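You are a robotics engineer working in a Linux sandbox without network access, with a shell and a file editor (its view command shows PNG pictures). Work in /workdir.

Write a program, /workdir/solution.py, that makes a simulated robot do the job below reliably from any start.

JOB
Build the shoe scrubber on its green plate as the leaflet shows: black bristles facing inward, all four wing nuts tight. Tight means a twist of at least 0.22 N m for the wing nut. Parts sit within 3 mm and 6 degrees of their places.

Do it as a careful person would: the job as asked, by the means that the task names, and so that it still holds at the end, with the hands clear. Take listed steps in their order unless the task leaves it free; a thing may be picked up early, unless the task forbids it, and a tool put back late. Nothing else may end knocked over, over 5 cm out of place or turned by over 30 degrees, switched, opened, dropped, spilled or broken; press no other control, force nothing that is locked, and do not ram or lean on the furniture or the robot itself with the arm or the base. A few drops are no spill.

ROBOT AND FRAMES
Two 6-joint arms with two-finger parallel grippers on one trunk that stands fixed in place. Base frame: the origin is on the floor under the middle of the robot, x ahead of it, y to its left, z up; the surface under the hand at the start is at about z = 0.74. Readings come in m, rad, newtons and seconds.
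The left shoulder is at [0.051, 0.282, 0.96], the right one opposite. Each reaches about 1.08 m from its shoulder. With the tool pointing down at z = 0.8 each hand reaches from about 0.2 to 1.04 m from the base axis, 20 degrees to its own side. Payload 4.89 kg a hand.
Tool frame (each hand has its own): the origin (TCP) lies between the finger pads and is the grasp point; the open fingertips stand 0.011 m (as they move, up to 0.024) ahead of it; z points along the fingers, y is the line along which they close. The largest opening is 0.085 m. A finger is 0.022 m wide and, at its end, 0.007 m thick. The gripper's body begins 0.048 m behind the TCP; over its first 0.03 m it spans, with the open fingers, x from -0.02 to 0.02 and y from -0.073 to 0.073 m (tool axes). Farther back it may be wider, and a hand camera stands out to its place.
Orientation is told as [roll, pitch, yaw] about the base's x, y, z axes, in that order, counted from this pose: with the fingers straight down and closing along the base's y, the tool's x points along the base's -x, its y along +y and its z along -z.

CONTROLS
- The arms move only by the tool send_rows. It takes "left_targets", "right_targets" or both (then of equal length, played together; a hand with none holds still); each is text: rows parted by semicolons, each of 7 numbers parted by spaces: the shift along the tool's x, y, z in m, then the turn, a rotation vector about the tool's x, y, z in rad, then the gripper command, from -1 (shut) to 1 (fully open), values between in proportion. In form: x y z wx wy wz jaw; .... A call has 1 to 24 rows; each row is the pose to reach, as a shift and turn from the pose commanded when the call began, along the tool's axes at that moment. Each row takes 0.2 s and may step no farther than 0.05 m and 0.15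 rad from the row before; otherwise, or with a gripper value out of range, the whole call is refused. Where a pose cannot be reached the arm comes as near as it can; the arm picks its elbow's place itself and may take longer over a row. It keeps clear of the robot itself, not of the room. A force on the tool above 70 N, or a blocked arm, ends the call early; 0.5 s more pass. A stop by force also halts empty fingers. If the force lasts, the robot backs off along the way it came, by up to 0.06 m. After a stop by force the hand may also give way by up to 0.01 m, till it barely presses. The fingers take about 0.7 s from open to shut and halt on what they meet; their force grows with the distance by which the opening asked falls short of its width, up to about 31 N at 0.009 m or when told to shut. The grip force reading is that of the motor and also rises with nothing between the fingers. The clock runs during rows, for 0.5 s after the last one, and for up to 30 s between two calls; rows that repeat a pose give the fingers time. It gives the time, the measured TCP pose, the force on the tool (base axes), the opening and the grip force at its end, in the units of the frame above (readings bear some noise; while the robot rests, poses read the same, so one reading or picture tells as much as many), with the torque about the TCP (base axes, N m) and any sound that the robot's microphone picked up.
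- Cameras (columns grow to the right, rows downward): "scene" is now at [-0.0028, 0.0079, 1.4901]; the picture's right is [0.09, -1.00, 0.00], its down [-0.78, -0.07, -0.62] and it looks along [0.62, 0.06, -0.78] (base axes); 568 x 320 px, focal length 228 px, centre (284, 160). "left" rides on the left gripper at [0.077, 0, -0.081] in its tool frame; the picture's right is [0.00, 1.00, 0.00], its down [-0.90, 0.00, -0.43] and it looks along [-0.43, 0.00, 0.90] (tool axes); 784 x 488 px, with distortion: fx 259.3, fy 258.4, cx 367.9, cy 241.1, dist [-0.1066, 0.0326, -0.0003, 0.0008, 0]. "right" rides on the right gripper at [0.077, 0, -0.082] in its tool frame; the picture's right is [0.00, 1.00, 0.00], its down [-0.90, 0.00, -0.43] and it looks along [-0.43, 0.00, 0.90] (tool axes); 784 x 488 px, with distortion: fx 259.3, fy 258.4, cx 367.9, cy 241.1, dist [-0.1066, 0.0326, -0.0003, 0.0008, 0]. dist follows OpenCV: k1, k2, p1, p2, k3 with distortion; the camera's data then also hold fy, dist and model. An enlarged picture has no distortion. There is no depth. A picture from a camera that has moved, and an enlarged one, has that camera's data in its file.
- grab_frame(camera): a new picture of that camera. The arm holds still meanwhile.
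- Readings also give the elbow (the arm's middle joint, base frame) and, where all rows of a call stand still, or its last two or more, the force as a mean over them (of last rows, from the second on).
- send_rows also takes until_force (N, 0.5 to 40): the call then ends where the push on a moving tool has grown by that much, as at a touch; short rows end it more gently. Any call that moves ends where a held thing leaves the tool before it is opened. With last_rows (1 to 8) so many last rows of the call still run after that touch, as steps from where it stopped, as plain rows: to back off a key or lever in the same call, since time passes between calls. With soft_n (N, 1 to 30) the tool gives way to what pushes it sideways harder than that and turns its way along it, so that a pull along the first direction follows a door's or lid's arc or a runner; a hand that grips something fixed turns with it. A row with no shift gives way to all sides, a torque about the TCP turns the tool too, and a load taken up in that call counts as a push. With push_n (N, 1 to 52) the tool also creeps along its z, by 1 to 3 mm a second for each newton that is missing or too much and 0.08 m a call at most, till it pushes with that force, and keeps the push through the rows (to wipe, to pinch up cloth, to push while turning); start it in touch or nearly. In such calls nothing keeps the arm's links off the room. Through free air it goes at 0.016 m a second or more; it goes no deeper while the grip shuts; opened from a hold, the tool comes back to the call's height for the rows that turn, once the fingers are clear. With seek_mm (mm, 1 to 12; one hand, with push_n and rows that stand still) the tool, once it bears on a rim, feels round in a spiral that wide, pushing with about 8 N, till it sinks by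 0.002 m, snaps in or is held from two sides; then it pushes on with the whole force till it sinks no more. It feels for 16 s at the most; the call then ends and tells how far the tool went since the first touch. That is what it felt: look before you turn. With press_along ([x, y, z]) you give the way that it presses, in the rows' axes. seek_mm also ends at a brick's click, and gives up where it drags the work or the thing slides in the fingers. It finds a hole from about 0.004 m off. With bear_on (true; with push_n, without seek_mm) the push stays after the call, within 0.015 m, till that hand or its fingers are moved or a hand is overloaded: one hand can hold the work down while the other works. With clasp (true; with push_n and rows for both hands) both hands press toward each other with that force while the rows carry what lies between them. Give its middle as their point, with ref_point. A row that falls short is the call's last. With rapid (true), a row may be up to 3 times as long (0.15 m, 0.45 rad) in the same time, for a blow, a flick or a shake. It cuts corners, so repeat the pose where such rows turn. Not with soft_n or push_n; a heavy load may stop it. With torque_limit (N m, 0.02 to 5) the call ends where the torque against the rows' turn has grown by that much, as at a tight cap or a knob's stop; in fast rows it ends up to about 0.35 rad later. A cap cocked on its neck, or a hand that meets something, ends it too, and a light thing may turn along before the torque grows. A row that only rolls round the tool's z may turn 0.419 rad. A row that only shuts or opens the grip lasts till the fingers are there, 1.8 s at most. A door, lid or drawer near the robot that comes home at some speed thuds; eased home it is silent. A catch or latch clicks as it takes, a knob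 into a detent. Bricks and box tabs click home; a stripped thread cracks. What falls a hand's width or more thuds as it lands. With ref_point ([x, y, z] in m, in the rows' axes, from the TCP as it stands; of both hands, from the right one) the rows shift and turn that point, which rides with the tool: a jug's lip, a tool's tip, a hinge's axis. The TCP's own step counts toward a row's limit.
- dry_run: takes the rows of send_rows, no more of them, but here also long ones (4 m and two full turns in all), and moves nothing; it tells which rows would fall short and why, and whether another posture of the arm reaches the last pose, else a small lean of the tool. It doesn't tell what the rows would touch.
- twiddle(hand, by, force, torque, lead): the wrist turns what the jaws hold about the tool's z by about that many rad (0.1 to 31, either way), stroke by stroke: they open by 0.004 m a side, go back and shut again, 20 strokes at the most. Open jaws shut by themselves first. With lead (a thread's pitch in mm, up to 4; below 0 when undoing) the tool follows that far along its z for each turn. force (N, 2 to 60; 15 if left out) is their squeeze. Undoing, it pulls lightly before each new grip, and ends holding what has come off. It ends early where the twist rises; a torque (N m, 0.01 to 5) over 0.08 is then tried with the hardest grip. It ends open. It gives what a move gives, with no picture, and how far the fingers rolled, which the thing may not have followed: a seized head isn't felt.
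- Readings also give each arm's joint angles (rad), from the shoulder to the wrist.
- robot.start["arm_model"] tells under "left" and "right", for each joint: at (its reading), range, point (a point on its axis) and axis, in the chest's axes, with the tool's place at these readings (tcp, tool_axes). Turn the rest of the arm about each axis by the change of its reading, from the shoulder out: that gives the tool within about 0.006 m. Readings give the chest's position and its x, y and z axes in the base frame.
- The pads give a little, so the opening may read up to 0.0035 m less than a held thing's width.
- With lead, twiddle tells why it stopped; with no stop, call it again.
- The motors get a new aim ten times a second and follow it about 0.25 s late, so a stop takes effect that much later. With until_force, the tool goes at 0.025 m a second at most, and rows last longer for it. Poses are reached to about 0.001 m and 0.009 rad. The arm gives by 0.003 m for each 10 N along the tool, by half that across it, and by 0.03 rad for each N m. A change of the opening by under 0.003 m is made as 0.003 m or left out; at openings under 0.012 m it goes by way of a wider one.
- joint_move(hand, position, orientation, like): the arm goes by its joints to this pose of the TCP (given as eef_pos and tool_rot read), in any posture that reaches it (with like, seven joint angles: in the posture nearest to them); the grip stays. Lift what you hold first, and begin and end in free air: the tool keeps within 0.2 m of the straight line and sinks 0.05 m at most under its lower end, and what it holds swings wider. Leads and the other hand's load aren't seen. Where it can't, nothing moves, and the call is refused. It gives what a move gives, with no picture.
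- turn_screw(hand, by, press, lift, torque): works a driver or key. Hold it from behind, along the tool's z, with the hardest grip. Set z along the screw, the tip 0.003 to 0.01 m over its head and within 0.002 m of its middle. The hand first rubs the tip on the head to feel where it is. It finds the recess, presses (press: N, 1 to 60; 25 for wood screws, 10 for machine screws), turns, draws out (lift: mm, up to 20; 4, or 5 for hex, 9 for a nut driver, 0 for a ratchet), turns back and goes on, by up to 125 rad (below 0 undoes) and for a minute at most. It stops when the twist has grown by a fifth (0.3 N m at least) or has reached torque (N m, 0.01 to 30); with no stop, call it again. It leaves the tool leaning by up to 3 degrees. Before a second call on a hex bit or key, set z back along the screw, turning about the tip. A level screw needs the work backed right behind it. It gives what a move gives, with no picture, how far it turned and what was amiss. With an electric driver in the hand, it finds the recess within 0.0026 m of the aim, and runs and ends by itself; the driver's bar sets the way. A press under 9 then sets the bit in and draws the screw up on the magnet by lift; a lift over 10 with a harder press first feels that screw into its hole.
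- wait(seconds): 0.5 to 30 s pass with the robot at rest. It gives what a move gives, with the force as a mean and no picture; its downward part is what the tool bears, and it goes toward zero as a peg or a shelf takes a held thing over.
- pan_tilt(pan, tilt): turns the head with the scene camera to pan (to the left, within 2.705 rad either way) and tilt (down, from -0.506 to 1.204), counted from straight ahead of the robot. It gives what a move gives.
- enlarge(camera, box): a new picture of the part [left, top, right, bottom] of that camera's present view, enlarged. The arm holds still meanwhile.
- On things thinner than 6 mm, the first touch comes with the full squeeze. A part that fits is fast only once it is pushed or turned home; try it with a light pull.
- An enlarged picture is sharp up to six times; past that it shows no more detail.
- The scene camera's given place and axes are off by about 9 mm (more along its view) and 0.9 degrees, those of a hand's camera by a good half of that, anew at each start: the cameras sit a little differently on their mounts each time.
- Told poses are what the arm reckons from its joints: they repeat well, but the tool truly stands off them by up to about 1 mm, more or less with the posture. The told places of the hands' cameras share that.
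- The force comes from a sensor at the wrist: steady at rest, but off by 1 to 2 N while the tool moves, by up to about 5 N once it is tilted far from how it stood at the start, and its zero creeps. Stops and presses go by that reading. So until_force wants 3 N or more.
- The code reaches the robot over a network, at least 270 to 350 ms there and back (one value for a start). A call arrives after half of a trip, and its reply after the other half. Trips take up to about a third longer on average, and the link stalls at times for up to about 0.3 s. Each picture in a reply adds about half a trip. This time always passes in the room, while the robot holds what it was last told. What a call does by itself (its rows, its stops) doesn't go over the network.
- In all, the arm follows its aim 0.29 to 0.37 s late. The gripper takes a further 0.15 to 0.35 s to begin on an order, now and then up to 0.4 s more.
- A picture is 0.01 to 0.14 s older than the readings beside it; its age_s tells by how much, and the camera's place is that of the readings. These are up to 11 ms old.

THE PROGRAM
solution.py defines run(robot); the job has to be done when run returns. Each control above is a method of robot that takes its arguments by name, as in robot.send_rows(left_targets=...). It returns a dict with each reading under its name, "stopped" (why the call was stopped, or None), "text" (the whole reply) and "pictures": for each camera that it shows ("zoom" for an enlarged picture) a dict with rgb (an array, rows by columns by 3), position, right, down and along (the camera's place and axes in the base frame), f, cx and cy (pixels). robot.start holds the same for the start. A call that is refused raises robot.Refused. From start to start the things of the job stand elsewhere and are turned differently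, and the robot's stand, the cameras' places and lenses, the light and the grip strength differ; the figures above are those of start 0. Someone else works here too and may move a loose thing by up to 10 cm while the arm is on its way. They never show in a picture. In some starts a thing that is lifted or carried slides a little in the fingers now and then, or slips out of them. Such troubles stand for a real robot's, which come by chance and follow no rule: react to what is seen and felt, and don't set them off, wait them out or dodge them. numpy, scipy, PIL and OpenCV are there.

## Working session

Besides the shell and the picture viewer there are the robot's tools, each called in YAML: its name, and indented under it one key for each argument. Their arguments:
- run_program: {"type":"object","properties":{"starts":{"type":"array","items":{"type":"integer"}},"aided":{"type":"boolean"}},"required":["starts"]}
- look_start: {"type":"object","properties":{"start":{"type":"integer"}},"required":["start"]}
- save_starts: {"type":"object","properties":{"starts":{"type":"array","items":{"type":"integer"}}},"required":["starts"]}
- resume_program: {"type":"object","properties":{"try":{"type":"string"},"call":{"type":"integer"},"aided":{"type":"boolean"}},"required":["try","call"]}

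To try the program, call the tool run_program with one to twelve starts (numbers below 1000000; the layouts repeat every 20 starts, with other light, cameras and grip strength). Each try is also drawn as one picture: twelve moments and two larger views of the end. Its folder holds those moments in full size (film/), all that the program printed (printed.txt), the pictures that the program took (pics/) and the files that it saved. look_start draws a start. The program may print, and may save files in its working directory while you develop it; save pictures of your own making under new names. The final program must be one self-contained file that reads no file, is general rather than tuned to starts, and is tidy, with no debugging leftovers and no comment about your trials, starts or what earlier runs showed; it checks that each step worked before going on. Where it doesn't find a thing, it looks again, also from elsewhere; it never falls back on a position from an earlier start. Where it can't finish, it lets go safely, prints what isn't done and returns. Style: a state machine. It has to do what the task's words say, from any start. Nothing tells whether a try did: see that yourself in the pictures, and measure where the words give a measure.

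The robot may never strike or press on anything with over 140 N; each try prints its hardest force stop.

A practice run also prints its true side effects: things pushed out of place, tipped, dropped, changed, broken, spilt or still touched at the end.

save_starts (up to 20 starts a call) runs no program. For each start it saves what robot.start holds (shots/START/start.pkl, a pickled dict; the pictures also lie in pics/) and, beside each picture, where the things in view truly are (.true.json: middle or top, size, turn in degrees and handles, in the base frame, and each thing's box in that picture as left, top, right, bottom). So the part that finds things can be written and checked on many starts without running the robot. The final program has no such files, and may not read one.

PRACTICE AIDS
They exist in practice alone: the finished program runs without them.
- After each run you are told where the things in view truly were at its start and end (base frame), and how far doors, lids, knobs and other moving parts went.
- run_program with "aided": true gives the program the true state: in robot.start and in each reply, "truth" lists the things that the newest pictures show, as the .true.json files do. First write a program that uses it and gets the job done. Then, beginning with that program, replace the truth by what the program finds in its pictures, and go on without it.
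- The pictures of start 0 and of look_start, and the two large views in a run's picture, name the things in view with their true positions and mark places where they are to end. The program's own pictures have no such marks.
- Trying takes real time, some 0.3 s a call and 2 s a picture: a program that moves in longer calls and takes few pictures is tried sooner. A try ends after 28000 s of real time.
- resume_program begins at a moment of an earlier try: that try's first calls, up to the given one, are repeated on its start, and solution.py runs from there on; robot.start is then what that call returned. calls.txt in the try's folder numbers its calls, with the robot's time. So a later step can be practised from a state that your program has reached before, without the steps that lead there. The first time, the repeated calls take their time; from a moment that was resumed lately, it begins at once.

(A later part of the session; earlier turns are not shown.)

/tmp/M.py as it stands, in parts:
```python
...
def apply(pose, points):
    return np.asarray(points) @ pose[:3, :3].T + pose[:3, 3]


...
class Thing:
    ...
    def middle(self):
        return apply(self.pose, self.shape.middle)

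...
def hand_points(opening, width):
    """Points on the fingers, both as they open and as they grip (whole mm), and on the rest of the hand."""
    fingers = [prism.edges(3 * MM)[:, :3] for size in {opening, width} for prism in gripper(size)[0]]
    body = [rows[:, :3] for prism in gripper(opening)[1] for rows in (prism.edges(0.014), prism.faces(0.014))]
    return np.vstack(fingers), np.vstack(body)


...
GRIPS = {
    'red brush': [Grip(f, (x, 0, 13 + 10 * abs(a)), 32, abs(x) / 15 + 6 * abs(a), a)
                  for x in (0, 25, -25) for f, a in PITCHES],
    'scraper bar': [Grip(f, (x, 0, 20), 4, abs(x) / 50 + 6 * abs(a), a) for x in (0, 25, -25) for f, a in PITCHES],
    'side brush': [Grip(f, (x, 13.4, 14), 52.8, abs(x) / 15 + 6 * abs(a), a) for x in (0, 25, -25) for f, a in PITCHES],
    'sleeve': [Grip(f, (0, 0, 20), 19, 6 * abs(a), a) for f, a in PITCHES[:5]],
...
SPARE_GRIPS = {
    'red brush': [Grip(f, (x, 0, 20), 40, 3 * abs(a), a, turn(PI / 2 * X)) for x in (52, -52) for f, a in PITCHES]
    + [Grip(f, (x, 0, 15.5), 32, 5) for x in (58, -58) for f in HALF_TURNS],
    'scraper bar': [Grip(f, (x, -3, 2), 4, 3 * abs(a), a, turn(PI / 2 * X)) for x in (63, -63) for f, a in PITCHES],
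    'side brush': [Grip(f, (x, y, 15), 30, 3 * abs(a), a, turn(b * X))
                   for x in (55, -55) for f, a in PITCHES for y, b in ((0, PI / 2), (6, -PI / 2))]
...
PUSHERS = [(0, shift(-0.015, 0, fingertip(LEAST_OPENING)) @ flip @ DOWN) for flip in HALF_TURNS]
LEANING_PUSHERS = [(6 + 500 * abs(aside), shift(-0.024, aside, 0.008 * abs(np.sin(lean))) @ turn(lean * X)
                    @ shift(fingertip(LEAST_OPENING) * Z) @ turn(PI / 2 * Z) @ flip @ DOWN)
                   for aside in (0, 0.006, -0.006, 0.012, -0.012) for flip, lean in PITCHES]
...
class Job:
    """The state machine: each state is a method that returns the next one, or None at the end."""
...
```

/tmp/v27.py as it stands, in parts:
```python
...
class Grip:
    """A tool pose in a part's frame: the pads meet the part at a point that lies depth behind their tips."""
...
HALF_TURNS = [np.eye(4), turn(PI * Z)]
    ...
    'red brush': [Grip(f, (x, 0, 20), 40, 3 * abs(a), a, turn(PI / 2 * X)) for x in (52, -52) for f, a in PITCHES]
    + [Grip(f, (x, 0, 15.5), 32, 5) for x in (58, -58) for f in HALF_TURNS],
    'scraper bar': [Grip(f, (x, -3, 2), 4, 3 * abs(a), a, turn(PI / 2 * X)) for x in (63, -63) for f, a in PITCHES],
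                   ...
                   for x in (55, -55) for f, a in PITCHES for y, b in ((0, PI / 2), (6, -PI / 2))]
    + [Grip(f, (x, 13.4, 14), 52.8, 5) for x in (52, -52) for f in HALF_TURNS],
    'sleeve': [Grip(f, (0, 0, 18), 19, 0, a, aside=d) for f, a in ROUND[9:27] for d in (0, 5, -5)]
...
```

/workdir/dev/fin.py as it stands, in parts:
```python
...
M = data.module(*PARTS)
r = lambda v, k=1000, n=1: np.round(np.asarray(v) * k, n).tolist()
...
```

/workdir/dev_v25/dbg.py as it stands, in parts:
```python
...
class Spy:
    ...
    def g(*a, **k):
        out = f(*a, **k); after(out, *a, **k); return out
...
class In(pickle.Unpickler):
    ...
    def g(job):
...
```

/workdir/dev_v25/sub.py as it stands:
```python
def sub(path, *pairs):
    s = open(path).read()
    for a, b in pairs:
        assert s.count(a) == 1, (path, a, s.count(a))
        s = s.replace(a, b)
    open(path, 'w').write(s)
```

```bash
cd /workdir; cat build.sh; sed -n 1,80p dev/dbg.py; cd dev; python - <<'EOF'
from fin import *
f,b=M.hand_points(13,13)
for p,pose in M.PUSHERS+M.LEANING_PUSHERS[:10]:
    P=M.apply(pose,f); low=P[P[:,2]<0.014]
    print(p, 'lowest',r(P[:,2].min()),'front',r(low[:,0].max()),'y',r([low[:,1].min(),low[:,1].max()]), 'z axis', r(pose[:3,2],1,2), 'y axis', r(pose[:3,1],1,2))
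EOF
```

```text
#!/bin/bash
# build.sh [final | dev [STOP dict] [resume pickle]]
cd /workdir/dev
cat p1_shapes.py p2_vision.py p2b_find.py p3_arm.py p4_plan.py p4b_bench.py p5_job.py > ../solution.py
if [ "$1" != final ]; then
  echo "STOP = dict($2); RESUME = '$3'" >> ../solution.py; cat dbg.py >> ../solution.py
  [ -n "$4" ] && cat $4 >> ../solution.py
fi
python -m py_compile ../solution.py


# ======================================================================= development only
import pickle, time, traceback, os, resource
LOG = open('log.txt', 'w', buffering=1)
def log(*a): print(*a, file=LOG)
def r(v, k=1000, n=1): return np.round(np.asarray(v) * k, n).tolist()
class Spy:
    def __init__(s, robot): s.r, s.n, s.truth, s.start, s.Refused, s.clock, s.pics = robot, 0, [], robot.start, robot.Refused, 0, 0
    def __getattr__(s, name):
        def call(**k):
            s.n += 1
            out = getattr(s.r, name)(**k)
            s.truth = out.get('truth') or s.truth; s.clock = out.get('clock', s.clock)
            if name == 'send_rows':
                h = 'left' if 'left_targets' in k else 'right'
                opts = {a: b for a, b in k.items() if 'targets' not in a}
                if set(opts) - {'until_force'} or (out['stopped'] and 'as much as was asked' not in out['stopped']):
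                    log('    #%d' % s.n, h[0], opts, 'pos', r(out[h + '_eef_pos']), 'F', out[h + '_ft_force'], 'T', out[h + '_torque'], 'w', r(out[h + '_width']), (out['stopped'] or '')[11:70])
                if 'seek_mm' in k: log('      ', out['text'].split('clock')[0][:300], out['text'][-200:].replace('\n', ' | '))
                snd = [l for l in out['text'].split('\n') if 'sound' in l.lower() or 'heard' in l.lower()]
                if snd: log('    #%d' % s.n, snd)
            return out
        return call
NAMES = {'red brush': 'red bottom brush', 'side brush': 'black side brush', 'sleeve': 'spacer sleeve', 'plate': 'green scrubber plate'}
def vs(kind, pose):
    c = apply(pose, SHAPES[kind].middle)
    T = [t for t in SPY.truth if t['name'] == NAMES.get(kind, kind)]
    out = 'at %s tilt %.0f' % (r(c, 1000, 0), np.degrees(np.arccos(np.clip(pose[2, 2], -1, 1))))
    if T:
        t = min(T, key=lambda t: np.linalg.norm(c - t['centre']))
        out += ' err %s true tilt %d' % (r(c - t['centre']), t['tilt'])
    return out
def wrap(owner, name, after):
    get = (lambda: owner[name]) if isinstance(owner, dict) else (lambda: getattr(owner, name))
    f = get()
    def g(*a, **k):
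        out = f(*a, **k); after(out, *a, **k); return out
    g.__name__ = f.__name__
    owner.__setitem__(name, g) if isinstance(owner, dict) else setattr(owner, name, g)
def overlay(tag, shot, items):
    im = cv2.resize(np.uint8(shot.rgb), None, fx=1, fy=1)
    for shape, pose in items:
        p, n, w, _ = outline(shape, pose, shot)
        for q, nn in zip(shot.project(p), n):
            t = np.array([nn[1], -nn[0]]) * 1.5
            cv2.line(im, tuple(np.int32((q - t) * 16)), tuple(np.int32((q + t) * 16)), (0, 255, 0), 1, cv2.LINE_AA, 4)
    cv2.imwrite('o_%04d_%s.jpg' % (SPY.n, tag), im[..., ::-1])
LAST = {}
wrap(Arm, 'shoot', lambda out, arm, *a, **k: LAST.update(shot=out))
wrap(globals(), 'calibrate', lambda out, cam, shots, plate, *a: log('  calibrate', len(shots), 'fix', r(twist(cam.fix)), r(twist(out[0])), 'misfit', r(out[1], 1000, 2)))
wrap(globals(), 'find_seam', lambda out, shot, tool: log('  seam', r((out - shot.project(apply(tool, SEAM)))[0] * shot.pixel_size(apply(tool, SEAM)), 1000, 2)))
def _ex(out, thing, shots, known):
    log('  examine', thing.kind, 'q %.2f' % out[1], 'moved', r(gap(thing.pose, out[0])[0]), vs(thing.kind, out[0]))
    if shots: overlay('examine', shots[-1], [(thing.shape, out[0])])
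wrap(globals(), 'examine', _ex)
def _se(out, kind, pose, shots, screens, doubt=None):
    if doubt is not None and (kind != 'wing nut' or out[1] > 0.6):
        log('  settle', kind, 'q %.2f' % out[1], 'moved', r((out[0] - pose)[:3, 3]), vs(kind, out[0]))
        if shots: overlay('settle', shots[-1], [(SHAPES[kind], out[0])])
wrap(globals(), 'settle', _se)
def _fit(out, shape, pose, shots, doubt, axes=None, screens=(), reaches=None):
    LAST['share'] = out[1]; LAST['best'] = max(LAST.get('best', 0), out[1])
    if shape is SHAPES['plate']:
        log('  plate share %.2f' % out[1], 'moved', r(twist(out[0] @ inverse(pose))[5:]), r((out[0] - pose)[:3, 3]), vs('plate', out[0]))
        if len(shots) == 1: overlay('plate', shots[0], [(shape, out[0])])
wrap(globals(), 'fit', _fit)
wrap(Arm, 'shoot', lambda *a, **k: LAST.update(best=0))
def _mh(out, arm):
    log('  held', out, 'share %.2f' % LAST['best'], 'off', r(twist(arm.in_hand @ arm.grip.pose @ shift(arm.grip.point)) - np.r_[arm.grip.point, 0, 0, 0]), 'w', r(arm.width), vs(arm.held.kind, arm.pose @ arm.in_hand))
    overlay('held', LAST['shot'], [(arm.held.shape, arm.pose @ arm.in_hand)])
wrap(Arm, 'measure_held', _mh)
def _bp(out, job, thing):
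    log('  plan', thing.kind, r(thing.middle, 1000, 0), 'price %.1f' % out[0], *([out[1].name, 'spare' * (out[2] not in GRIPS[thing.kind]), 'tool z', r((out[3] @ out[2].pose)[:3, 2], 1, 2), 'lean', out[4]] if len(out) > 1 else []))
wrap(Job, 'best_pick', _bp)
def _sv(out, job):
    log('  room', {k: r(v) for k, v in vars(job.bench.room).items()})
    for t in job.bench.things: log('   ', t.kind, vs(t.kind, t.pose))
wrap(Job, 'survey', _sv)
_feel = Arm.feel
0 lowest 0.0 front -4.0 y [-20.5, 20.5] z axis [0.0, 0.0, -1.0] y axis [0.0, 1.0, 0.0]
0 lowest 0.0 front -4.0 y [-20.5, 20.5] z axis [0.0, 0.0, -1.0] y axis [-0.0, -1.0, 0.0]
6 lowest 0.0 front -3.5 y [-11.0, 11.0] z axis [0.0, 0.0, -1.0] y axis [-1.0, 0.0, 0.0]
6 lowest 0.0 front -3.5 y [-14.4, 9.6] z axis [0.0, 0.3, -0.96] y axis [-1.0, 0.0, 0.0]
6 lowest 0.0 front -3.5 y [-9.6, 14.4] z axis [0.0, -0.3, -0.96] y axis [-1.0, 0.0, -0.0]
6 lowest -0.0 front -3.5 y [-17.7, 7.8] z axis [0.0, 0.52, -0.85] y axis [-1.0, 0.0, 0.0]
6 lowest -0.0 front -3.5 y [-7.8, 17.7] z axis [0.0, -0.52, -0.85] y axis [-1.0, 0.0, -0.0]
6 lowest 0.0 front -3.5 y [-11.0, 11.0] z axis [0.0, 0.0, -1.0] y axis [1.0, -0.0, 0.0]
6 lowest 0.0 front -3.5 y [-14.4, 9.6] z axis [0.0, 0.3, -0.96] y axis [1.0, -0.0, -0.0]
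6 lowest 0.0 front -3.5 y [-9.6, 14.4] z axis [0.0, -0.3, -0.96] y axis [1.0, -0.0, 0.0]
6 lowest -0.0 front -3.5 y [-17.7, 7.8] z axis [0.0, 0.52, -0.85] y axis [1.0, -0.0, -0.0]
6 lowest -0.0 front -3.5 y [-7.8, 17.7] z axis [0.0, -0.52, -0.85] y axis [1.0, -0.0, 0.0]
```

```bash
cd /workdir; sed -n 80,200p dev/dbg.py
```

```text
_feel = Arm.feel
def feel(arm, *goals, **k):
    a = r(twist(inverse(goals[-1]) @ arm.pose)); out = _feel(arm, *goals, **k); log('  feel from', a, 'to', r(twist(inverse(goals[-1]) @ arm.pose)), out, r(arm.force, 1)); return out
Arm.feel = feel
wrap(Arm, 'set_jaws', lambda out, arm, o: log('  jaws', r(o), r(arm.width)))
SHARED = list(SHAPES.values()) + [g for d in (GRIPS, SPARE_GRIPS) for v in d.values() for g in v]
INDEX = {id(o): k for k, o in enumerate(SHARED)}
class Out(pickle.Pickler):
    def persistent_id(s, o):
        if o is SPY: return 'robot'
        if isinstance(o, type) and globals().get(o.__name__) is o: return o.__name__
        if isinstance(o, Terrain): return 'none'
        return INDEX.get(id(o))
class In(pickle.Unpickler):
    def persistent_load(s, k): return SPY if k == 'robot' else None if k == 'none' else globals()[k] if isinstance(k, str) else SHARED[k]
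def entered(name):
    f = getattr(Job, name)
    def g(job):
        log('%s #%d t=%.0f cpu=%.0f mem=%d' % (name, SPY.n, SPY.clock, time.process_time(), resource.getrusage(0).ru_maxrss // 1024))
        if name in SAVE:
            for a in job.arms: a.reading = {k: v for k, v in a.reading.items() if k not in ('pictures', 'truth')}
            keep, job.overview = job.overview, job.overview if job.surveys == 0 else None
            for a in job.arms + [job]:
                c = a.head if a is job else a.camera
                c.lens = dict(c.lens, rgb=np.broadcast_to(np.uint8(0), c.lens['rgb'].shape[:2] + (0,)))
            Out(open('s_%04d_%s.pkl' % (SPY.n, name), 'wb')).dump(job); job.overview = keep
        if name in STOP:
            STOP[name] -= 1
            if STOP[name] < 0: raise SystemExit
        try: return f(job)
        except (Trouble, SPY.Refused) as t: log('  TROUBLE', t); raise
    g.__name__ = name; setattr(Job, name, g)
SAVE = ('survey', 'choose', 'tighten', 'hand_over', 'insert', 'recover')
for _n in 'locate calibrate survey choose inspect shove make_room pick carry set_down hand_over insert draw_near tighten verify recover finish'.split(): entered(_n)
def run(robot):
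    global SPY
    SPY = Spy(robot)
    try:
        if RESUME:
            job = In(open(RESUME, 'rb')).load(); SPY.n = int(os.path.basename(RESUME).split('_')[1])
            if job.bench: job.bench.mapped = None, None
            first = getattr(job, RESUME.split('_', 3)[-1][:-4])
            def locate(): del job.locate; return first
            job.locate = locate
        else: job = Job(SPY)
        job.run()
    except SystemExit: pass
    except Exception: log(traceback.format_exc()); print(traceback.format_exc()[-600:])
```

```bash
cd /workdir; cat > dev/x_push.py <<'EOF'
PUSH = {'left': [('wing nut', 0.55), ('wing nut', 0.3), ('sleeve', 0.55), ('wing nut', 0.0)], 'all': list(LEANING_PUSHERS), 'done': [], 'n': 0}
_choose, _inspect = Job.choose, Job.inspect
def choose(job):
    if len(job.built) < 3 or job.stale: return _choose(job)
    if not PUSH['left']: return job.finish
    kind, lean = PUSH['left'].pop(0)
    PUSHERS[:] = []
    LEANING_PUSHERS[:] = [p for p in PUSH['all'] if abs(np.arccos(-p[1][2, 2]) - lean) < 0.05]
    job.thing = next(t for t in job.loose if t.kind == kind and t not in PUSH['done'] and t.middle[2] < 0.757)
    PUSH['done'].append(job.thing); PUSH['n'] = 0
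    job.arm = job.arms[int(job.thing.middle[1] < 0)]
    return job.inspect
def inspect(job):
    state = _inspect(job)
    if len(job.built) < 3: return state
    PUSH['n'] += 1
    return job.shove if PUSH['n'] == 1 else job.choose
Job.choose, Job.inspect = choose, inspect
EOF
./build.sh dev "recover=8" "" x_push.py
```

```text
(no output)
```

run_program:
  starts: [103]

```text
start 103: the program ran to its end; ended at 551 s after 217 calls; force stops 0; side effects: none; picture: runs/038_start103/film.png
truly, at the start (base frame, m): green scrubber plate middle [0.636, 0.057, 0.789], turned -84.0 degrees; red bottom brush middle [0.672, 0.232, 0.769], turned -90.0 degrees; red bottom brush middle [0.672, 0.296, 0.769], turned -90.0 degrees; red bottom brush middle [0.672, 0.36, 0.769], turned -90.0 degrees; scraper bar middle [0.717, 0.404, 0.766], turned -1.0 degrees; black side brush middle [0.672, -0.129, 0.764], turned -90.0 degrees; scraper bar middle [0.766, -0.384, 0.746], turned 179.0 degrees; black side brush middle [0.672, -0.219, 0.764], turned -90.0 degrees; spacer sleeve middle [0.369, 0.276, 0.755], turned 131.0 degrees; spacer sleeve middle [0.57, 0.417, 0.764], turned 20.0 degrees; spacer sleeve middle [0.46, 0.308, 0.755], turned 137.0 degrees; spacer sleeve middle [0.534, 0.406, 0.764], turned -170.0 degrees; wing nut middle [0.44, -0.162, 0.748], turned 57.0 degrees; wing nut middle [0.458, -0.343, 0.748], turned 6.0 degrees; wing nut middle [0.493, -0.255, 0.748], turned 179.0 degrees; wing nut middle [0.457, -0.219, 0.748], turned -3.0 degrees
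truly, at the end (base frame, m): green scrubber plate middle [0.636, 0.057, 0.789], turned -84.0 degrees; red bottom brush middle [0.631, 0.107, 0.77], turned -84.0 degrees; red bottom brush middle [0.641, 0.007, 0.77], turned -84.0 degrees; red bottom brush middle [0.636, 0.057, 0.77], turned -84.0 degrees; scraper bar middle [0.717, 0.404, 0.766], turned -1.0 degrees; black side brush middle [0.672, -0.129, 0.764], turned -90.0 degrees; scraper bar middle [0.766, -0.384, 0.746], turned 179.0 degrees; black side brush middle [0.672, -0.219, 0.764], turned -90.0 degrees; spacer sleeve middle [0.369, 0.276, 0.755], turned 131.0 degrees; spacer sleeve middle [0.57, 0.417, 0.764], turned 20.0 degrees; spacer sleeve middle [0.445, 0.365, 0.755], turned 130.0 degrees; spacer sleeve middle [0.534, 0.406, 0.764], turned -170.0 degrees; wing nut middle [0.401, -0.129, 0.748], turned 47.0 degrees; wing nut middle [0.45, -0.398, 0.747], turned -21.0 degrees; wing nut middle [0.493, -0.255, 0.748], turned 179.0 degrees; wing nut middle [0.426, -0.267, 0.747], turned -30.0 degrees
red brush built in
red brush built in
red brush built in
Not done: scraper bar, scraper bar, sleeve, sleeve, sleeve, sleeve, side brush, side brush, wing nut, wing nut, wing nut, wing nut
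```

```bash
cd /workdir; ./build.sh final; cut -c1-200 runs/038_start103/log.txt 2>/dev/null | sed -n 25,200p || ls runs/038_start103
```

```text
    red brush at [672.0, 232.0, 770.0] tilt 0
    red brush at [672.0, 295.0, 770.0] tilt 0
    wing nut at [440.0, -162.0, 748.0] tilt 90
    wing nut at [458.0, -343.0, 748.0] tilt 90
    wing nut at [458.0, -218.0, 748.0] tilt 90
    wing nut at [493.0, -256.0, 749.0] tilt 90
    sleeve at [570.0, 417.0, 764.0] tilt 0
    sleeve at [460.0, 308.0, 755.0] tilt 0
    sleeve at [369.0, 276.0, 755.0] tilt 0
    sleeve at [534.0, 406.0, 763.0] tilt 0
    scraper bar at [766.0, -385.0, 745.0] tilt 105
    scraper bar at [717.0, 404.0, 766.0] tilt 0
choose #63 t=133 cpu=28 mem=337
  plan red brush [672.0, 360.0, 769.0] price 1.7 left  tool z [0.0, 0.0, -1.0] lean 0
  plan red brush [672.0, 232.0, 770.0] price 2.1 left  tool z [-0.0, 0.0, -1.0] lean 0
  plan red brush [672.0, 295.0, 770.0] price 2.1 left  tool z [0.0, 0.0, -1.0] lean 0
inspect #63 t=133 cpu=30 mem=337
  examine red brush q 0.84 moved 1.0 at [672.0, 359.0, 770.0] tilt 0
  plan red brush [672.0, 359.0, 770.0] price 2.1 left  tool z [-0.0, 0.0, -1.0] lean 0
pick #68 t=170 cpu=31 mem=337
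  jaws 85.2 85.1
  feel from [-0.0, 0.1, -43.6, 1.0, 0.0, 2.2] to [-0.4, -0.0, -0.1, 1.0, -0.0, 0.2] False [0.5, -0.5, 0.4]
  settle red brush q 0.79 moved [-0.1, 0.6, -0.1] at [672.0, 360.0, 770.0] tilt 0
  jaws 46.0 46.2
  feel from [-0.8, -0.6, -50.4, 1.2, 0.5, -1.1] to [0.0, 0.2, 0.0, 1.2, 0.5, -1.1] False [-0.3, 0.2, 0.8]
  jaws 0 31.8
  feel from [0.0, -0.0, 14.8, -0.2, 0.2, -0.4] to [0.3, 0.2, 0.6, -0.2, 0.2, -0.4] False [0.2, 0.3, -0.8]
carry #76 t=189 cpu=32 mem=337
insert #76 t=189 cpu=32 mem=337
  held True share 0.91 off [-0.2, -0.0, 0.3, 0.1, 4.2, -0.7] w 31.8 at [640.0, 27.0, 881.0] tilt 0
  plate share 0.76 moved [0.0] [-0.0, 0.0, -0.0] at [636.0, 57.0, 788.0] tilt 0
  plate share 0.88 moved [-0.0] [-0.1, -0.1, 0.0] at [635.0, 57.0, 788.0] tilt 0
  feel from [-0.7, -0.4, -116.1, -2.9, 1.2, -4.4] to [-0.5, -0.1, -4.8, 3.1, 2.2, 3.6] True [0.2, 0.4, 0.1]
  jaws 52.0 52.2
verify #85 t=208 cpu=32 mem=337
  jaws 85.2 85.1
  settle red brush q 0.88 moved [0.2, -0.0, 0.5] at [636.0, 56.0, 771.0] tilt 1
choose #88 t=212 cpu=32 mem=337
  plan red brush [672.0, 232.0, 770.0] price 12.4 left  tool z [-0.0, 0.0, -1.0] lean 0
  plan red brush [672.0, 295.0, 770.0] price 12.4 left  tool z [0.0, 0.0, -1.0] lean 0
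inspect #88 t=212 cpu=33 mem=337
  examine red brush q 0.78 moved 0.6 at [672.0, 232.0, 770.0] tilt 0
  plan red brush [672.0, 232.0, 770.0] price 12.3 left  tool z [-0.0, 0.0, -1.0] lean 0
pick #92 t=224 cpu=35 mem=337
  jaws 85.2 85.1
  feel from [0.1, -0.1, -43.4, -3.0, 5.0, 4.4] to [0.1, -0.1, -0.7, -3.0, -2.0, -6.6] False [-0.9, -0.7, 0.3]
  settle red brush q 0.70 moved [-0.0, 0.1, -0.0] at [672.0, 232.0, 770.0] tilt 0
  jaws 46.0 45.9
  feel from [0.1, 0.0, -50.7, 5.2, -1.1, -9.4] to [0.2, 0.2, 0.2, -2.8, -1.0, -0.4] False [-0.2, -0.3, 0.7]
  jaws 0 31.8
  feel from [0.2, -0.0, 15.0, -1.0, -0.4, -0.2] to [0.2, -0.3, 0.3, -1.0, -0.4, -0.2] False [0.5, -0.1, -0.8]
carry #100 t=242 cpu=35 mem=337
insert #100 t=242 cpu=35 mem=337
  held True share 0.83 off [-0.1, -0.0, -0.0, 0.7, 1.8, -2.3] w 31.8 at [633.0, 77.0, 883.0] tilt 0
  plate share 0.77 moved [-0.1] [-0.0, 0.0, 0.1] at [636.0, 57.0, 788.0] tilt 0
  plate share 0.94 moved [0.0] [0.0, -0.1, 0.0] at [636.0, 57.0, 788.0] tilt 0
  feel from [-0.1, 0.5, -117.3, 2.7, 3.8, -2.9] to [-0.4, 0.1, -4.7, -1.3, 1.8, -0.9] True [0.6, 0.4, 0.4]
  jaws 39.0 39.2
verify #109 t=260 cpu=36 mem=337
  jaws 85.2 85.1
  settle red brush q 0.80 moved [-0.1, 0.1, 0.1] at [631.0, 106.0, 771.0] tilt 1
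choose #112 t=265 cpu=36 mem=337
  plan red brush [672.0, 295.0, 770.0] price 11.1 left  tool z [0.0, 0.0, -1.0] lean 0
inspect #112 t=265 cpu=37 mem=337
  examine red brush q 0.82 moved 0.4 at [672.0, 296.0, 770.0] tilt 0
  plan red brush [672.0, 296.0, 770.0] price 11.1 left  tool z [0.0, 0.0, -1.0] lean 0
pick #116 t=276 cpu=38 mem=337
  jaws 85.2 85.1
  feel from [0.7, 0.5, -43.2, 2.0, 2.0, 0.6] to [0.5, 0.3, -0.3, 2.0, 2.0, -1.4] False [0.1, -0.6, 0.6]
  settle red brush q 0.68 moved [-0.1, 0.1, -0.0] at [672.0, 296.0, 770.0] tilt 0
  jaws 52.0 52.2
  feel from [0.4, 0.2, -50.3, 2.1, 2.3, -8.1] to [0.0, 0.2, -0.4, 2.1, 2.3, 0.9] False [0.7, 0.3, 0.5]
  jaws 0 31.8
  feel from [0.0, 0.1, 14.7, 0.8, 0.8, 0.3] to [-0.2, -0.0, 0.6, 0.8, 0.8, 0.3] False [0.5, -0.4, -1.1]
carry #124 t=294 cpu=39 mem=337
insert #124 t=294 cpu=39 mem=337
  held True share 0.87 off [0.2, -0.1, 0.7, -0.3, -2.0, -5.2] w 31.8 at [638.0, 36.0, 882.0] tilt 0
  plate share 0.80 moved [0.1] [-0.1, -0.1, 0.0] at [635.0, 57.0, 788.0] tilt 0
  plate share 0.78 moved [0.0] [0.0, -0.1, -0.0] at [635.0, 57.0, 788.0] tilt 0
  feel from [-0.2, -0.8, -116.0, -0.3, -2.0, -6.2] to [-0.6, 0.1, -4.7, -0.3, -2.0, 2.8] True [-0.6, -0.1, 0.7]
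  jaws 37.0 37.4
verify #133 t=312 cpu=39 mem=337
  jaws 85.2 85.1
  settle red brush q 0.89 moved [-0.2, -0.4, 0.4] at [641.0, 7.0, 771.0] tilt 1
inspect #136 t=317 cpu=39 mem=337
  feel from [-0.2, -1.0, -32.2, 3.0, 0.0, 5.0] to [-0.4, -0.3, 0.1, 3.0, 0.0, 3.0] False [0.1, 0.3, -0.1]
  feel from [0.5, 0.0, -32.4, -2.0, -2.0, -5.0] to [0.3, -0.3, -0.3, -2.0, 0.0, -3.0] False [-0.2, 0.1, -0.1]
  examine wing nut q 0.96 moved 0.7 at [439.0, -162.0, 748.0] tilt 90
  plan wing nut [439.0, -162.0, 748.0] price 29.7 right spare tool z [-0.6, 0.38, -0.71] lean 0
shove #144 t=340 cpu=42 mem=337
  jaws 13.0 13.3
  feel from [63.3, 0.4, -103.0, -2.1, -2.0, -1.5] to [-0.7, -0.4, -0.1, 0.8, 7.0, 1.9] False [0.2, 0.4, 2.0]
  feel from [-0.7, -64.4, -0.1, 0.8, 7.0, 1.9] to [0.1, -0.2, -0.3, -1.1, -2.0, -1.5] False [0.9, -0.4, 1.1]
inspect #150 t=362 cpu=43 mem=337
  feel from [-0.2, -0.3, -45.0, 2.0, -5.0, 1.0] to [-0.0, -0.1, 0.3, -4.0, 2.0, -1.0] False [-0.3, 0.4, -0.1]
  jaws 85.2 85.1
  feel from [0.3, 0.1, -32.5, 2.0, 0.0, 1.0] to [0.2, 0.2, 0.5, 2.0, 0.0, 1.0] False [0.2, 0.5, -0.1]
  examine wing nut q 0.98 moved 13.0 at [400.0, -129.0, 748.0] tilt 90
  plan wing nut [400.0, -129.0, 748.0] price 35.1 right spare tool z [-0.6, 0.56, -0.57] lean 0
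inspect #157 t=380 cpu=45 mem=337
  feel from [-0.0, 0.2, -31.9, 3.0, 0.0, 1.0] to [-0.2, 0.3, -0.0, 4.0, -0.0, -1.0] False [-0.3, 0.5, -0.3]
  feel from [-0.1, -0.2, -32.5, 0.0, -3.0, 1.0] to [-0.2, -0.0, 0.3, 0.0, -3.0, 3.0] False [0.2, 0.6, 0.1]
  examine wing nut q 0.98 moved 0.4 at [458.0, -343.0, 748.0] tilt 90
  plan wing nut [458.0, -343.0, 748.0] price 33.8 right spare tool z [-0.08, 0.82, -0.57] lean 0
shove #163 t=396 cpu=48 mem=337
  jaws 13.0 12.9
  feel from [36.2, 0.3, -115.7, 6.5, -1.0, -4.8] to [0.1, -0.0, 0.0, -5.0, -0.0, -0.0] False [-0.9, 1.3, 0.1]
  feel from [0.1, 64.0, 0.0, -5.0, -0.0, -0.0] to [-0.2, -0.0, 0.4, -5.0, -2.0, -0.0] False [-0.5, 1.1, -0.1]
inspect #169 t=417 cpu=49 mem=337
  feel from [-0.2, -0.2, -45.9, -0.0, -4.0, -2.0] to [0.3, 0.2, 0.7, 2.0, -2.0, -2.0] False [-0.3, 0.3, -0.1]
  jaws 85.2 85.1
  feel from [0.2, -0.1, -32.7, -3.0, 0.0, -3.0] to [0.3, -0.4, -0.3, -4.0, 0.0, -1.0] False [0.0, 0.4, -0.1]
  examine wing nut q 0.97 moved 5.6 at [450.0, -398.0, 747.0] tilt 119
  plan wing nut [450.0, -398.0, 747.0] price 98.8 right spare tool z [-0.03, -0.11, -0.99] lean 0
inspect #176 t=433 cpu=52 mem=337
  feel from [0.3, -1.1, -27.6, 2.0, 2.0, 1.0] to [-0.0, -0.8, 0.1, 2.0, 2.0, 1.0] False [-0.7, -0.1, 0.6]
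  feel from [0.7, 0.1, -28.3, -2.0, -2.0, 1.0] to [0.4, 0.2, 0.2, -2.0, -2.0, 2.0] False [-0.7, -0.3, -0.1]
  examine sleeve q 0.97 moved 1.1 at [460.0, 308.0, 756.0] tilt 0
  plan sleeve [460.0, 308.0, 756.0] price 33.2 left spare tool z [-0.26, -0.0, -0.97] lean 0
shove #183 t=451 cpu=53 mem=337
  jaws 13.0 12.9
  feel from [62.9, 0.2, -103.5, 3.6, 1.0, -1.0] to [-0.7, -0.3, -0.1, 3.6, 1.0, -1.0] False [-0.9, 0.9, 0.0]
  feel from [-0.7, -64.3, -0.1, 3.6, 1.0, -1.0] to [-0.2, 0.2, 0.2, 3.6, 1.0, -1.0] False [-0.9, 0.7, -0.1]
inspect #189 t=472 cpu=54 mem=337
  feel from [-0.2, -0.3, -41.4, -2.0, 3.0, -1.0] to [-0.1, 0.1, 0.1, 0.0, 5.0, -1.0] False [-0.2, -0.4, 1.5]
  jaws 85.2 85.1
  feel from [0.1, 0.3, -27.7, 0.0, -2.0, 4.0] to [0.0, 0.1, -0.0, 0.0, -2.0, 6.0] False [0.5, 0.0, 0.5]
  examine sleeve q 0.97 moved 1.3 at [444.0, 365.0, 755.0] tilt 0
  plan sleeve [444.0, 365.0, 755.0] price 37.3 left spare tool z [-0.25, 0.06, -0.97] lean 0
inspect #196 t=488 cpu=56 mem=337
  feel from [0.3, -0.1, -31.3, 5.0, 2.0, 1.0] to [0.1, 0.2, 0.5, 5.0, 2.0, 1.0] False [-0.1, 0.4, -0.4]
  feel from [-0.4, 0.3, -31.5, 0.0, 0.0, 1.0] to [-0.3, -0.3, 0.3, 0.0, 0.0, 1.0] False [0.3, 0.3, -0.1]
  examine wing nut q 0.95 moved 0.5 at [457.0, -218.0, 748.0] tilt 90
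  plan wing nut [457.0, -218.0, 748.0] price 42.7 right spare tool z [0.04, 0.71, -0.71] lean 0
shove #203 t=508 cpu=58 mem=337
  jaws 13.0 13.3
  feel from [0.0, 0.1, -121.5, -2.0, -3.0, 1.4] to [0.2, -0.1, 0.1, 0.0, -2.0, 0.4] False [-0.2, 0.5, 0.1]
  feel from [0.2, 63.9, 0.1, 0.0, -2.0, 0.4] to [-0.4, -0.0, -0.5, 2.0, 5.0, 0.4] False [0.1, 0.6, -0.3]
inspect #209 t=530 cpu=59 mem=337
  feel from [0.1, -0.5, -45.2, -2.0, -2.0, -3.0] to [-0.1, -0.3, 0.3, -2.0, -2.0, -3.0] False [0.7, 0.2, -0.1]
  jaws 85.2 84.7
  feel from [0.3, -0.1, -31.6, -2.0, 2.0, 3.0] to [0.1, -0.0, 0.1, -2.0, 2.0, 3.0] False [0.0, 0.5, 0.0]
  examine wing nut q 0.95 moved 4.2 at [426.0, -266.0, 747.0] tilt 119
  plan wing nut [426.0, -266.0, 747.0] price 106.4 right spare tool z [-0.04, -0.1, -0.99] lean 0
finish #216 t=544 cpu=62 mem=337
```

```bash
cd /workdir; ls runs/038_start103 | head -20; cat > dev/x_offset.py <<'EOF'
TODO = ['red brush', 'side brush']
_choose, _best = Job.choose, Job.best_pick
def choose(job):
    if job.thing and not job.stale and job.thing not in DONE:
        DONE.append(job.thing); Job.best_pick = _best; return job.inspect
    if not TODO: return job.finish
    kind = TODO.pop(0)
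    job.thing = next(t for t in job.loose if t.kind == kind); job.put_aside = True
    job.arm = job.arms[int(job.thing.middle[1] < 0)]
    def best(job, thing):
        keep = GRIPS[kind], SPARE_GRIPS[kind]
        GRIPS[kind], SPARE_GRIPS[kind] = [], [g for g in keep[1] if not g.sideways]
        try: return _best(job, thing)
        finally: GRIPS[kind], SPARE_GRIPS[kind] = keep
    Job.best_pick = best
    return job.inspect
DONE = []
_pick = Job.pick
def pick(job): return job.choose if job.thing in DONE else _pick(job)
Job.choose, Job.pick = choose, pick
EOF
./build.sh dev "recover=2" /workdir/runs/038_start103/s_0063_choose.pkl x_offset.py; sed -n 60,66p runs/038_start103/calls.txt
```

```text
calls.txt
film
film.png
log.txt
o_0068_examine.jpg
o_0072_settle.jpg
o_0078_held.jpg
o_0079_plate.jpg
o_0080_plate.jpg
o_0088_settle.jpg
o_0092_examine.jpg
o_0096_settle.jpg
o_0102_held.jpg
o_0103_plate.jpg
o_0104_plate.jpg
o_0112_settle.jpg
o_0116_examine.jpg
o_0120_settle.jpg
o_0126_held.jpg
o_0127_plate.jpg
60 129.1 s send_rows
61 129.6 s enlarge
62 132.7 s send_rows
63 133.1 s enlarge
64 161.7 s send_rows
65 165.4 s send_rows
66 165.8 s enlarge
```

resume_program:
  try: "runs/038_start103"
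  call: 63

```text
start 103: the program ran to its end; ended at 259 s after 50 calls; force stops 0; side effects: none; picture: runs/039_start103/film.png
truly, at the start (base frame, m): green scrubber plate middle [0.636, 0.057, 0.789], turned -84.0 degrees; red bottom brush middle [0.672, 0.232, 0.769], turned -90.0 degrees; red bottom brush middle [0.672, 0.296, 0.769], turned -90.0 degrees; red bottom brush middle [0.672, 0.36, 0.769], turned -90.0 degrees; scraper bar middle [0.717, 0.404, 0.766], turned -1.0 degrees; black side brush middle [0.672, -0.129, 0.764], turned -90.0 degrees; scraper bar middle [0.766, -0.384, 0.746], turned 179.0 degrees; black side brush middle [0.672, -0.219, 0.764], turned -90.0 degrees; spacer sleeve middle [0.369, 0.276, 0.755], turned 131.0 degrees; spacer sleeve middle [0.57, 0.417, 0.764], turned 20.0 degrees; spacer sleeve middle [0.46, 0.308, 0.755], turned 137.0 degrees; spacer sleeve middle [0.534, 0.406, 0.764], turned -170.0 degrees; wing nut middle [0.44, -0.162, 0.748], turned 57.0 degrees; wing nut middle [0.458, -0.343, 0.748], turned 6.0 degrees; wing nut middle [0.493, -0.255, 0.748], turned 179.0 degrees; wing nut middle [0.457, -0.219, 0.748], turned -3.0 degrees
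truly, at the end (base frame, m): green scrubber plate middle [0.636, 0.057, 0.789], turned -84.0 degrees; red bottom brush middle [0.672, 0.232, 0.769], turned -90.0 degrees; red bottom brush middle [0.672, 0.296, 0.769], turned -90.0 degrees; red bottom brush middle [0.391, 0.037, 0.76], turned -120.0 degrees; scraper bar middle [0.717, 0.404, 0.766], turned -1.0 degrees; black side brush middle [0.346, -0.08, 0.755], turned 0.0 degrees; scraper bar middle [0.766, -0.384, 0.746], turned 179.0 degrees; black side brush middle [0.672, -0.219, 0.764], turned -90.0 degrees; spacer sleeve middle [0.369, 0.276, 0.755], turned 131.0 degrees; spacer sleeve middle [0.57, 0.417, 0.764], turned 20.0 degrees; spacer sleeve middle [0.46, 0.308, 0.755], turned 137.0 degrees; spacer sleeve middle [0.534, 0.406, 0.764], turned -170.0 degrees; wing nut middle [0.44, -0.162, 0.748], turned 57.0 degrees; wing nut middle [0.458, -0.343, 0.748], turned 6.0 degrees; wing nut middle [0.493, -0.255, 0.748], turned 179.0 degrees; wing nut middle [0.457, -0.219, 0.748], turned -3.0 degrees
Not done: red brush, red brush, red brush, scraper bar, scraper bar, sleeve, sleeve, sleeve, sleeve, side brush, side brush, wing nut, wing nut, wing nut, wing nut
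```

```bash
cd /workdir; ./build.sh final; cut -c1-200 runs/039_start103/log.txt
```

```text
inspect #63 t=0 cpu=1 mem=99
  examine red brush q 0.84 moved 1.0 at [672.0, 360.0, 770.0] tilt 0
  plan red brush [672.0, 360.0, 770.0] price 30.5 left spare tool z [-0.0, 0.0, -1.0] lean 0
pick #68 t=144 cpu=2 mem=233
  jaws 85.2 85.1
  feel from [0.0, -0.5, -41.1, 0.0, 3.0, 4.3] to [-0.1, -0.6, -0.1, 0.0, 3.0, 2.3] False [0.7, 0.1, 1.3]
  settle red brush q 0.63 moved [0.1, 0.5, -0.1] at [672.0, 360.0, 770.0] tilt 0
  jaws 46.0 46.2
  feel from [-0.0, -1.2, -49.8, -0.1, -5.1, 3.7] to [0.2, -0.3, 0.3, -0.1, -4.1, -5.3] False [0.8, -0.3, 0.3]
  jaws 0 31.8
  feel from [0.1, -0.2, 15.0, -0.0, -2.1, -1.9] to [-0.2, 0.7, 0.1, 2.0, 2.9, -1.9] False [-0.5, 0.3, -1.5]
carry #76 t=163 cpu=3 mem=233
set_down #76 t=163 cpu=3 mem=233
  held True share 0.79 off [5.8, 0.0, -0.0, -0.2, -115.9, 1.5] w 31.8 at [380.0, 44.0, 877.0] tilt 6
  feel from [17.4, 0.5, -145.5, -1.1, -1.7, -1.3] to [4.6, -0.1, -37.6, -1.1, -1.7, -1.3] True [-0.3, 0.6, -1.3]
  jaws 52.0 52.2
inspect #82 t=179 cpu=4 mem=233
  jaws 85.2 85.1
  examine red brush q 0.79 moved 8.3 at [391.0, 37.0, 761.0] tilt 0
  plan red brush [391.0, 37.0, 761.0] price 25.4 left  tool z [-0.0, -0.0, -1.0] lean 0
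inspect #87 t=188 cpu=5 mem=241
  examine side brush q 0.86 moved 0.6 at [672.0, -129.0, 764.0] tilt 0
  plan side brush [672.0, -129.0, 764.0] price 30.1 right spare tool z [-0.0, -0.0, -1.0] lean 0
pick #93 t=208 cpu=7 mem=241
  jaws 85.2 85.1
  feel from [-0.0, 0.0, -46.0, 4.0, -5.0, 4.3] to [-0.1, 0.3, -0.2, 4.0, -5.0, 2.3] False [0.3, 0.5, 0.0]
  settle side brush q 0.93 moved [-0.4, 0.4, 0.1] at [672.0, -129.0, 764.0] tilt 0
  jaws 72.8 73.3
  feel from [-0.5, -0.0, -50.4, 5.2, 2.5, 3.0] to [0.1, -0.2, -0.4, -3.7, 1.5, -6.0] False [-0.3, 0.4, 0.3]
  jaws 0 53.3
  feel from [0.0, -0.1, 14.7, -1.3, -0.7, -2.2] to [-0.1, -0.0, 0.5, -1.3, -0.7, -2.2] False [-0.1, 0.5, -2.1]
carry #101 t=226 cpu=7 mem=241
set_down #101 t=226 cpu=7 mem=241
  held True share 0.93 off [-0.3, -0.1, 0.6, -0.4, 10.3, 0.1] w 53.3 at [346.0, -79.0, 878.0] tilt 1
  feel from [-1.5, -0.0, -141.9, 2.8, -0.4, 1.2] to [-0.8, -0.6, -29.2, -0.2, 5.6, 1.2] True [0.1, 0.6, -0.3]
  jaws 72.8 73.3
inspect #107 t=242 cpu=8 mem=241
  jaws 85.2 85.1
  examine side brush q 0.97 moved 0.5 at [346.0, -80.0, 755.0] tilt 0
  plan side brush [346.0, -80.0, 755.0] price 25.9 left  tool z [0.0, 0.0, -1.0] lean 0
finish #112 t=253 cpu=9 mem=242
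```

```bash
cd /workdir/dev; python - <<'EOF'
from sub import sub
sub('p4_plan.py',
("    + [Grip(f, (x, 0, 15.5), 32, 5) for x in (58, -58) for f in HALF_TURNS],","    + [Grip(f, (x, 0, 15.5), 32, abs(x) / 5) for x in (42, -42, 56, -56) for f in HALF_TURNS],"),
("    + [Grip(f, (x, 13.4, 14), 52.8, 5) for x in (52, -52) for f in HALF_TURNS],","    + [Grip(f, (x, 13.4, 14), 52.8, 10) for x in (52, -52) for f in HALF_TURNS],"))
EOF
cd ..; ./build.sh final; cp solution.py /tmp/v27.py; awk 'length>120' solution.py; python -m pyflakes solution.py 2>&1 | head; cd dev
(timeout 120 python crowd.py /tmp/v27.py 94 84 22 26 50 232 221 200 211 > /tmp/c27a.txt 2>&1 &) ; timeout 120 python crowd.py /tmp/v27.py 11 17 23 33 35 53 65 49 21 258 > /tmp/c27b.txt 2>&1; sleep 8; sort -n /tmp/c27a.txt /tmp/c27b.txt | cut -c1-220
```

```text
python3.13: No module named pyflakes
11 OK  red brush 1 6 ['down:red brush', 'insert', 'insert'] 7 s
17 OK  wing nut 11 12 ['shove:wing nut 62', 'down:wing nut', 'down:wing nut', 'insert'] 15 s
21 OK  scraper bar 3 1 ['insert', 'handover'] 5 s
22 OK  wing nut 11 3 ['shove:wing nut 64', 'down:wing nut', 'insert'] 11 s
23 OK  red brush 0 2 ['insert', 'down:red brush', 'insert', 'insert'] 11 s
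26 OK  wing nut 12 1 ['shove:wing nut 0', 'shove:wing nut 0', 'down:wing nut', 'down:wing nut', 'insert'] 21 s
33 OK  wing nut 13 11 ['shove:wing nut 62', 'down:wing nut', 'insert'] 8 s
35 OK  red brush 1 2 ['down:red brush', 'insert', 'insert'] 6 s
49 OK  red brush 0 9 ['insert', 'down:red brush', 'insert', 'insert'] 12 s
50 OK  wing nut 11 5 ['shove:wing nut 62', 'down:wing nut', 'insert'] 9 s
53 OK  wing nut 11 6 ['shove:wing nut 62', 'down:wing nut', 'down:wing nut', 'insert'] 13 s
65 OK  red brush 1 0 ['down:red brush', 'insert', 'insert'] 7 s
84 OK  side brush 9 4 ['shove:side brush 36', 'down:side brush', 'insert', 'insert'] 9 s
94 OK  red brush 0 7 ['insert', 'down:red brush', 'insert', 'insert'] 10 s
200 OK  red brush 0 8 ['insert', 'down:red brush', 'insert', 'insert'] 12 s
211 OK  red brush 1 12 ['down:red brush', 'insert', 'insert'] 6 s
221 OK  scraper bar 4 1 ['shove:scraper bar 62', 'insert'] 4 s
232 OK  side brush 9 4 ['shove:side brush 62', 'shove:side brush 62', 'insert', 'insert'] 7 s
258 OK  sleeve 6 1 ['down:sleeve', 'insert'] 5 s
```

```bash
cd /workdir; rm -rf dev_v27; mkdir dev_v27; cp dev/p*.py dev_v27/; cp solution.py dev_v27/solution_final.py; tail -5 solution.py; md5sum solution.py
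```

```text
        print('Not done: ' + ', '.join(missing) if missing else 'The shoe scrubber is built.')


def run(robot):
    Job(robot).run()
22f579d4500b67d577480583acee6c24  solution.py
```

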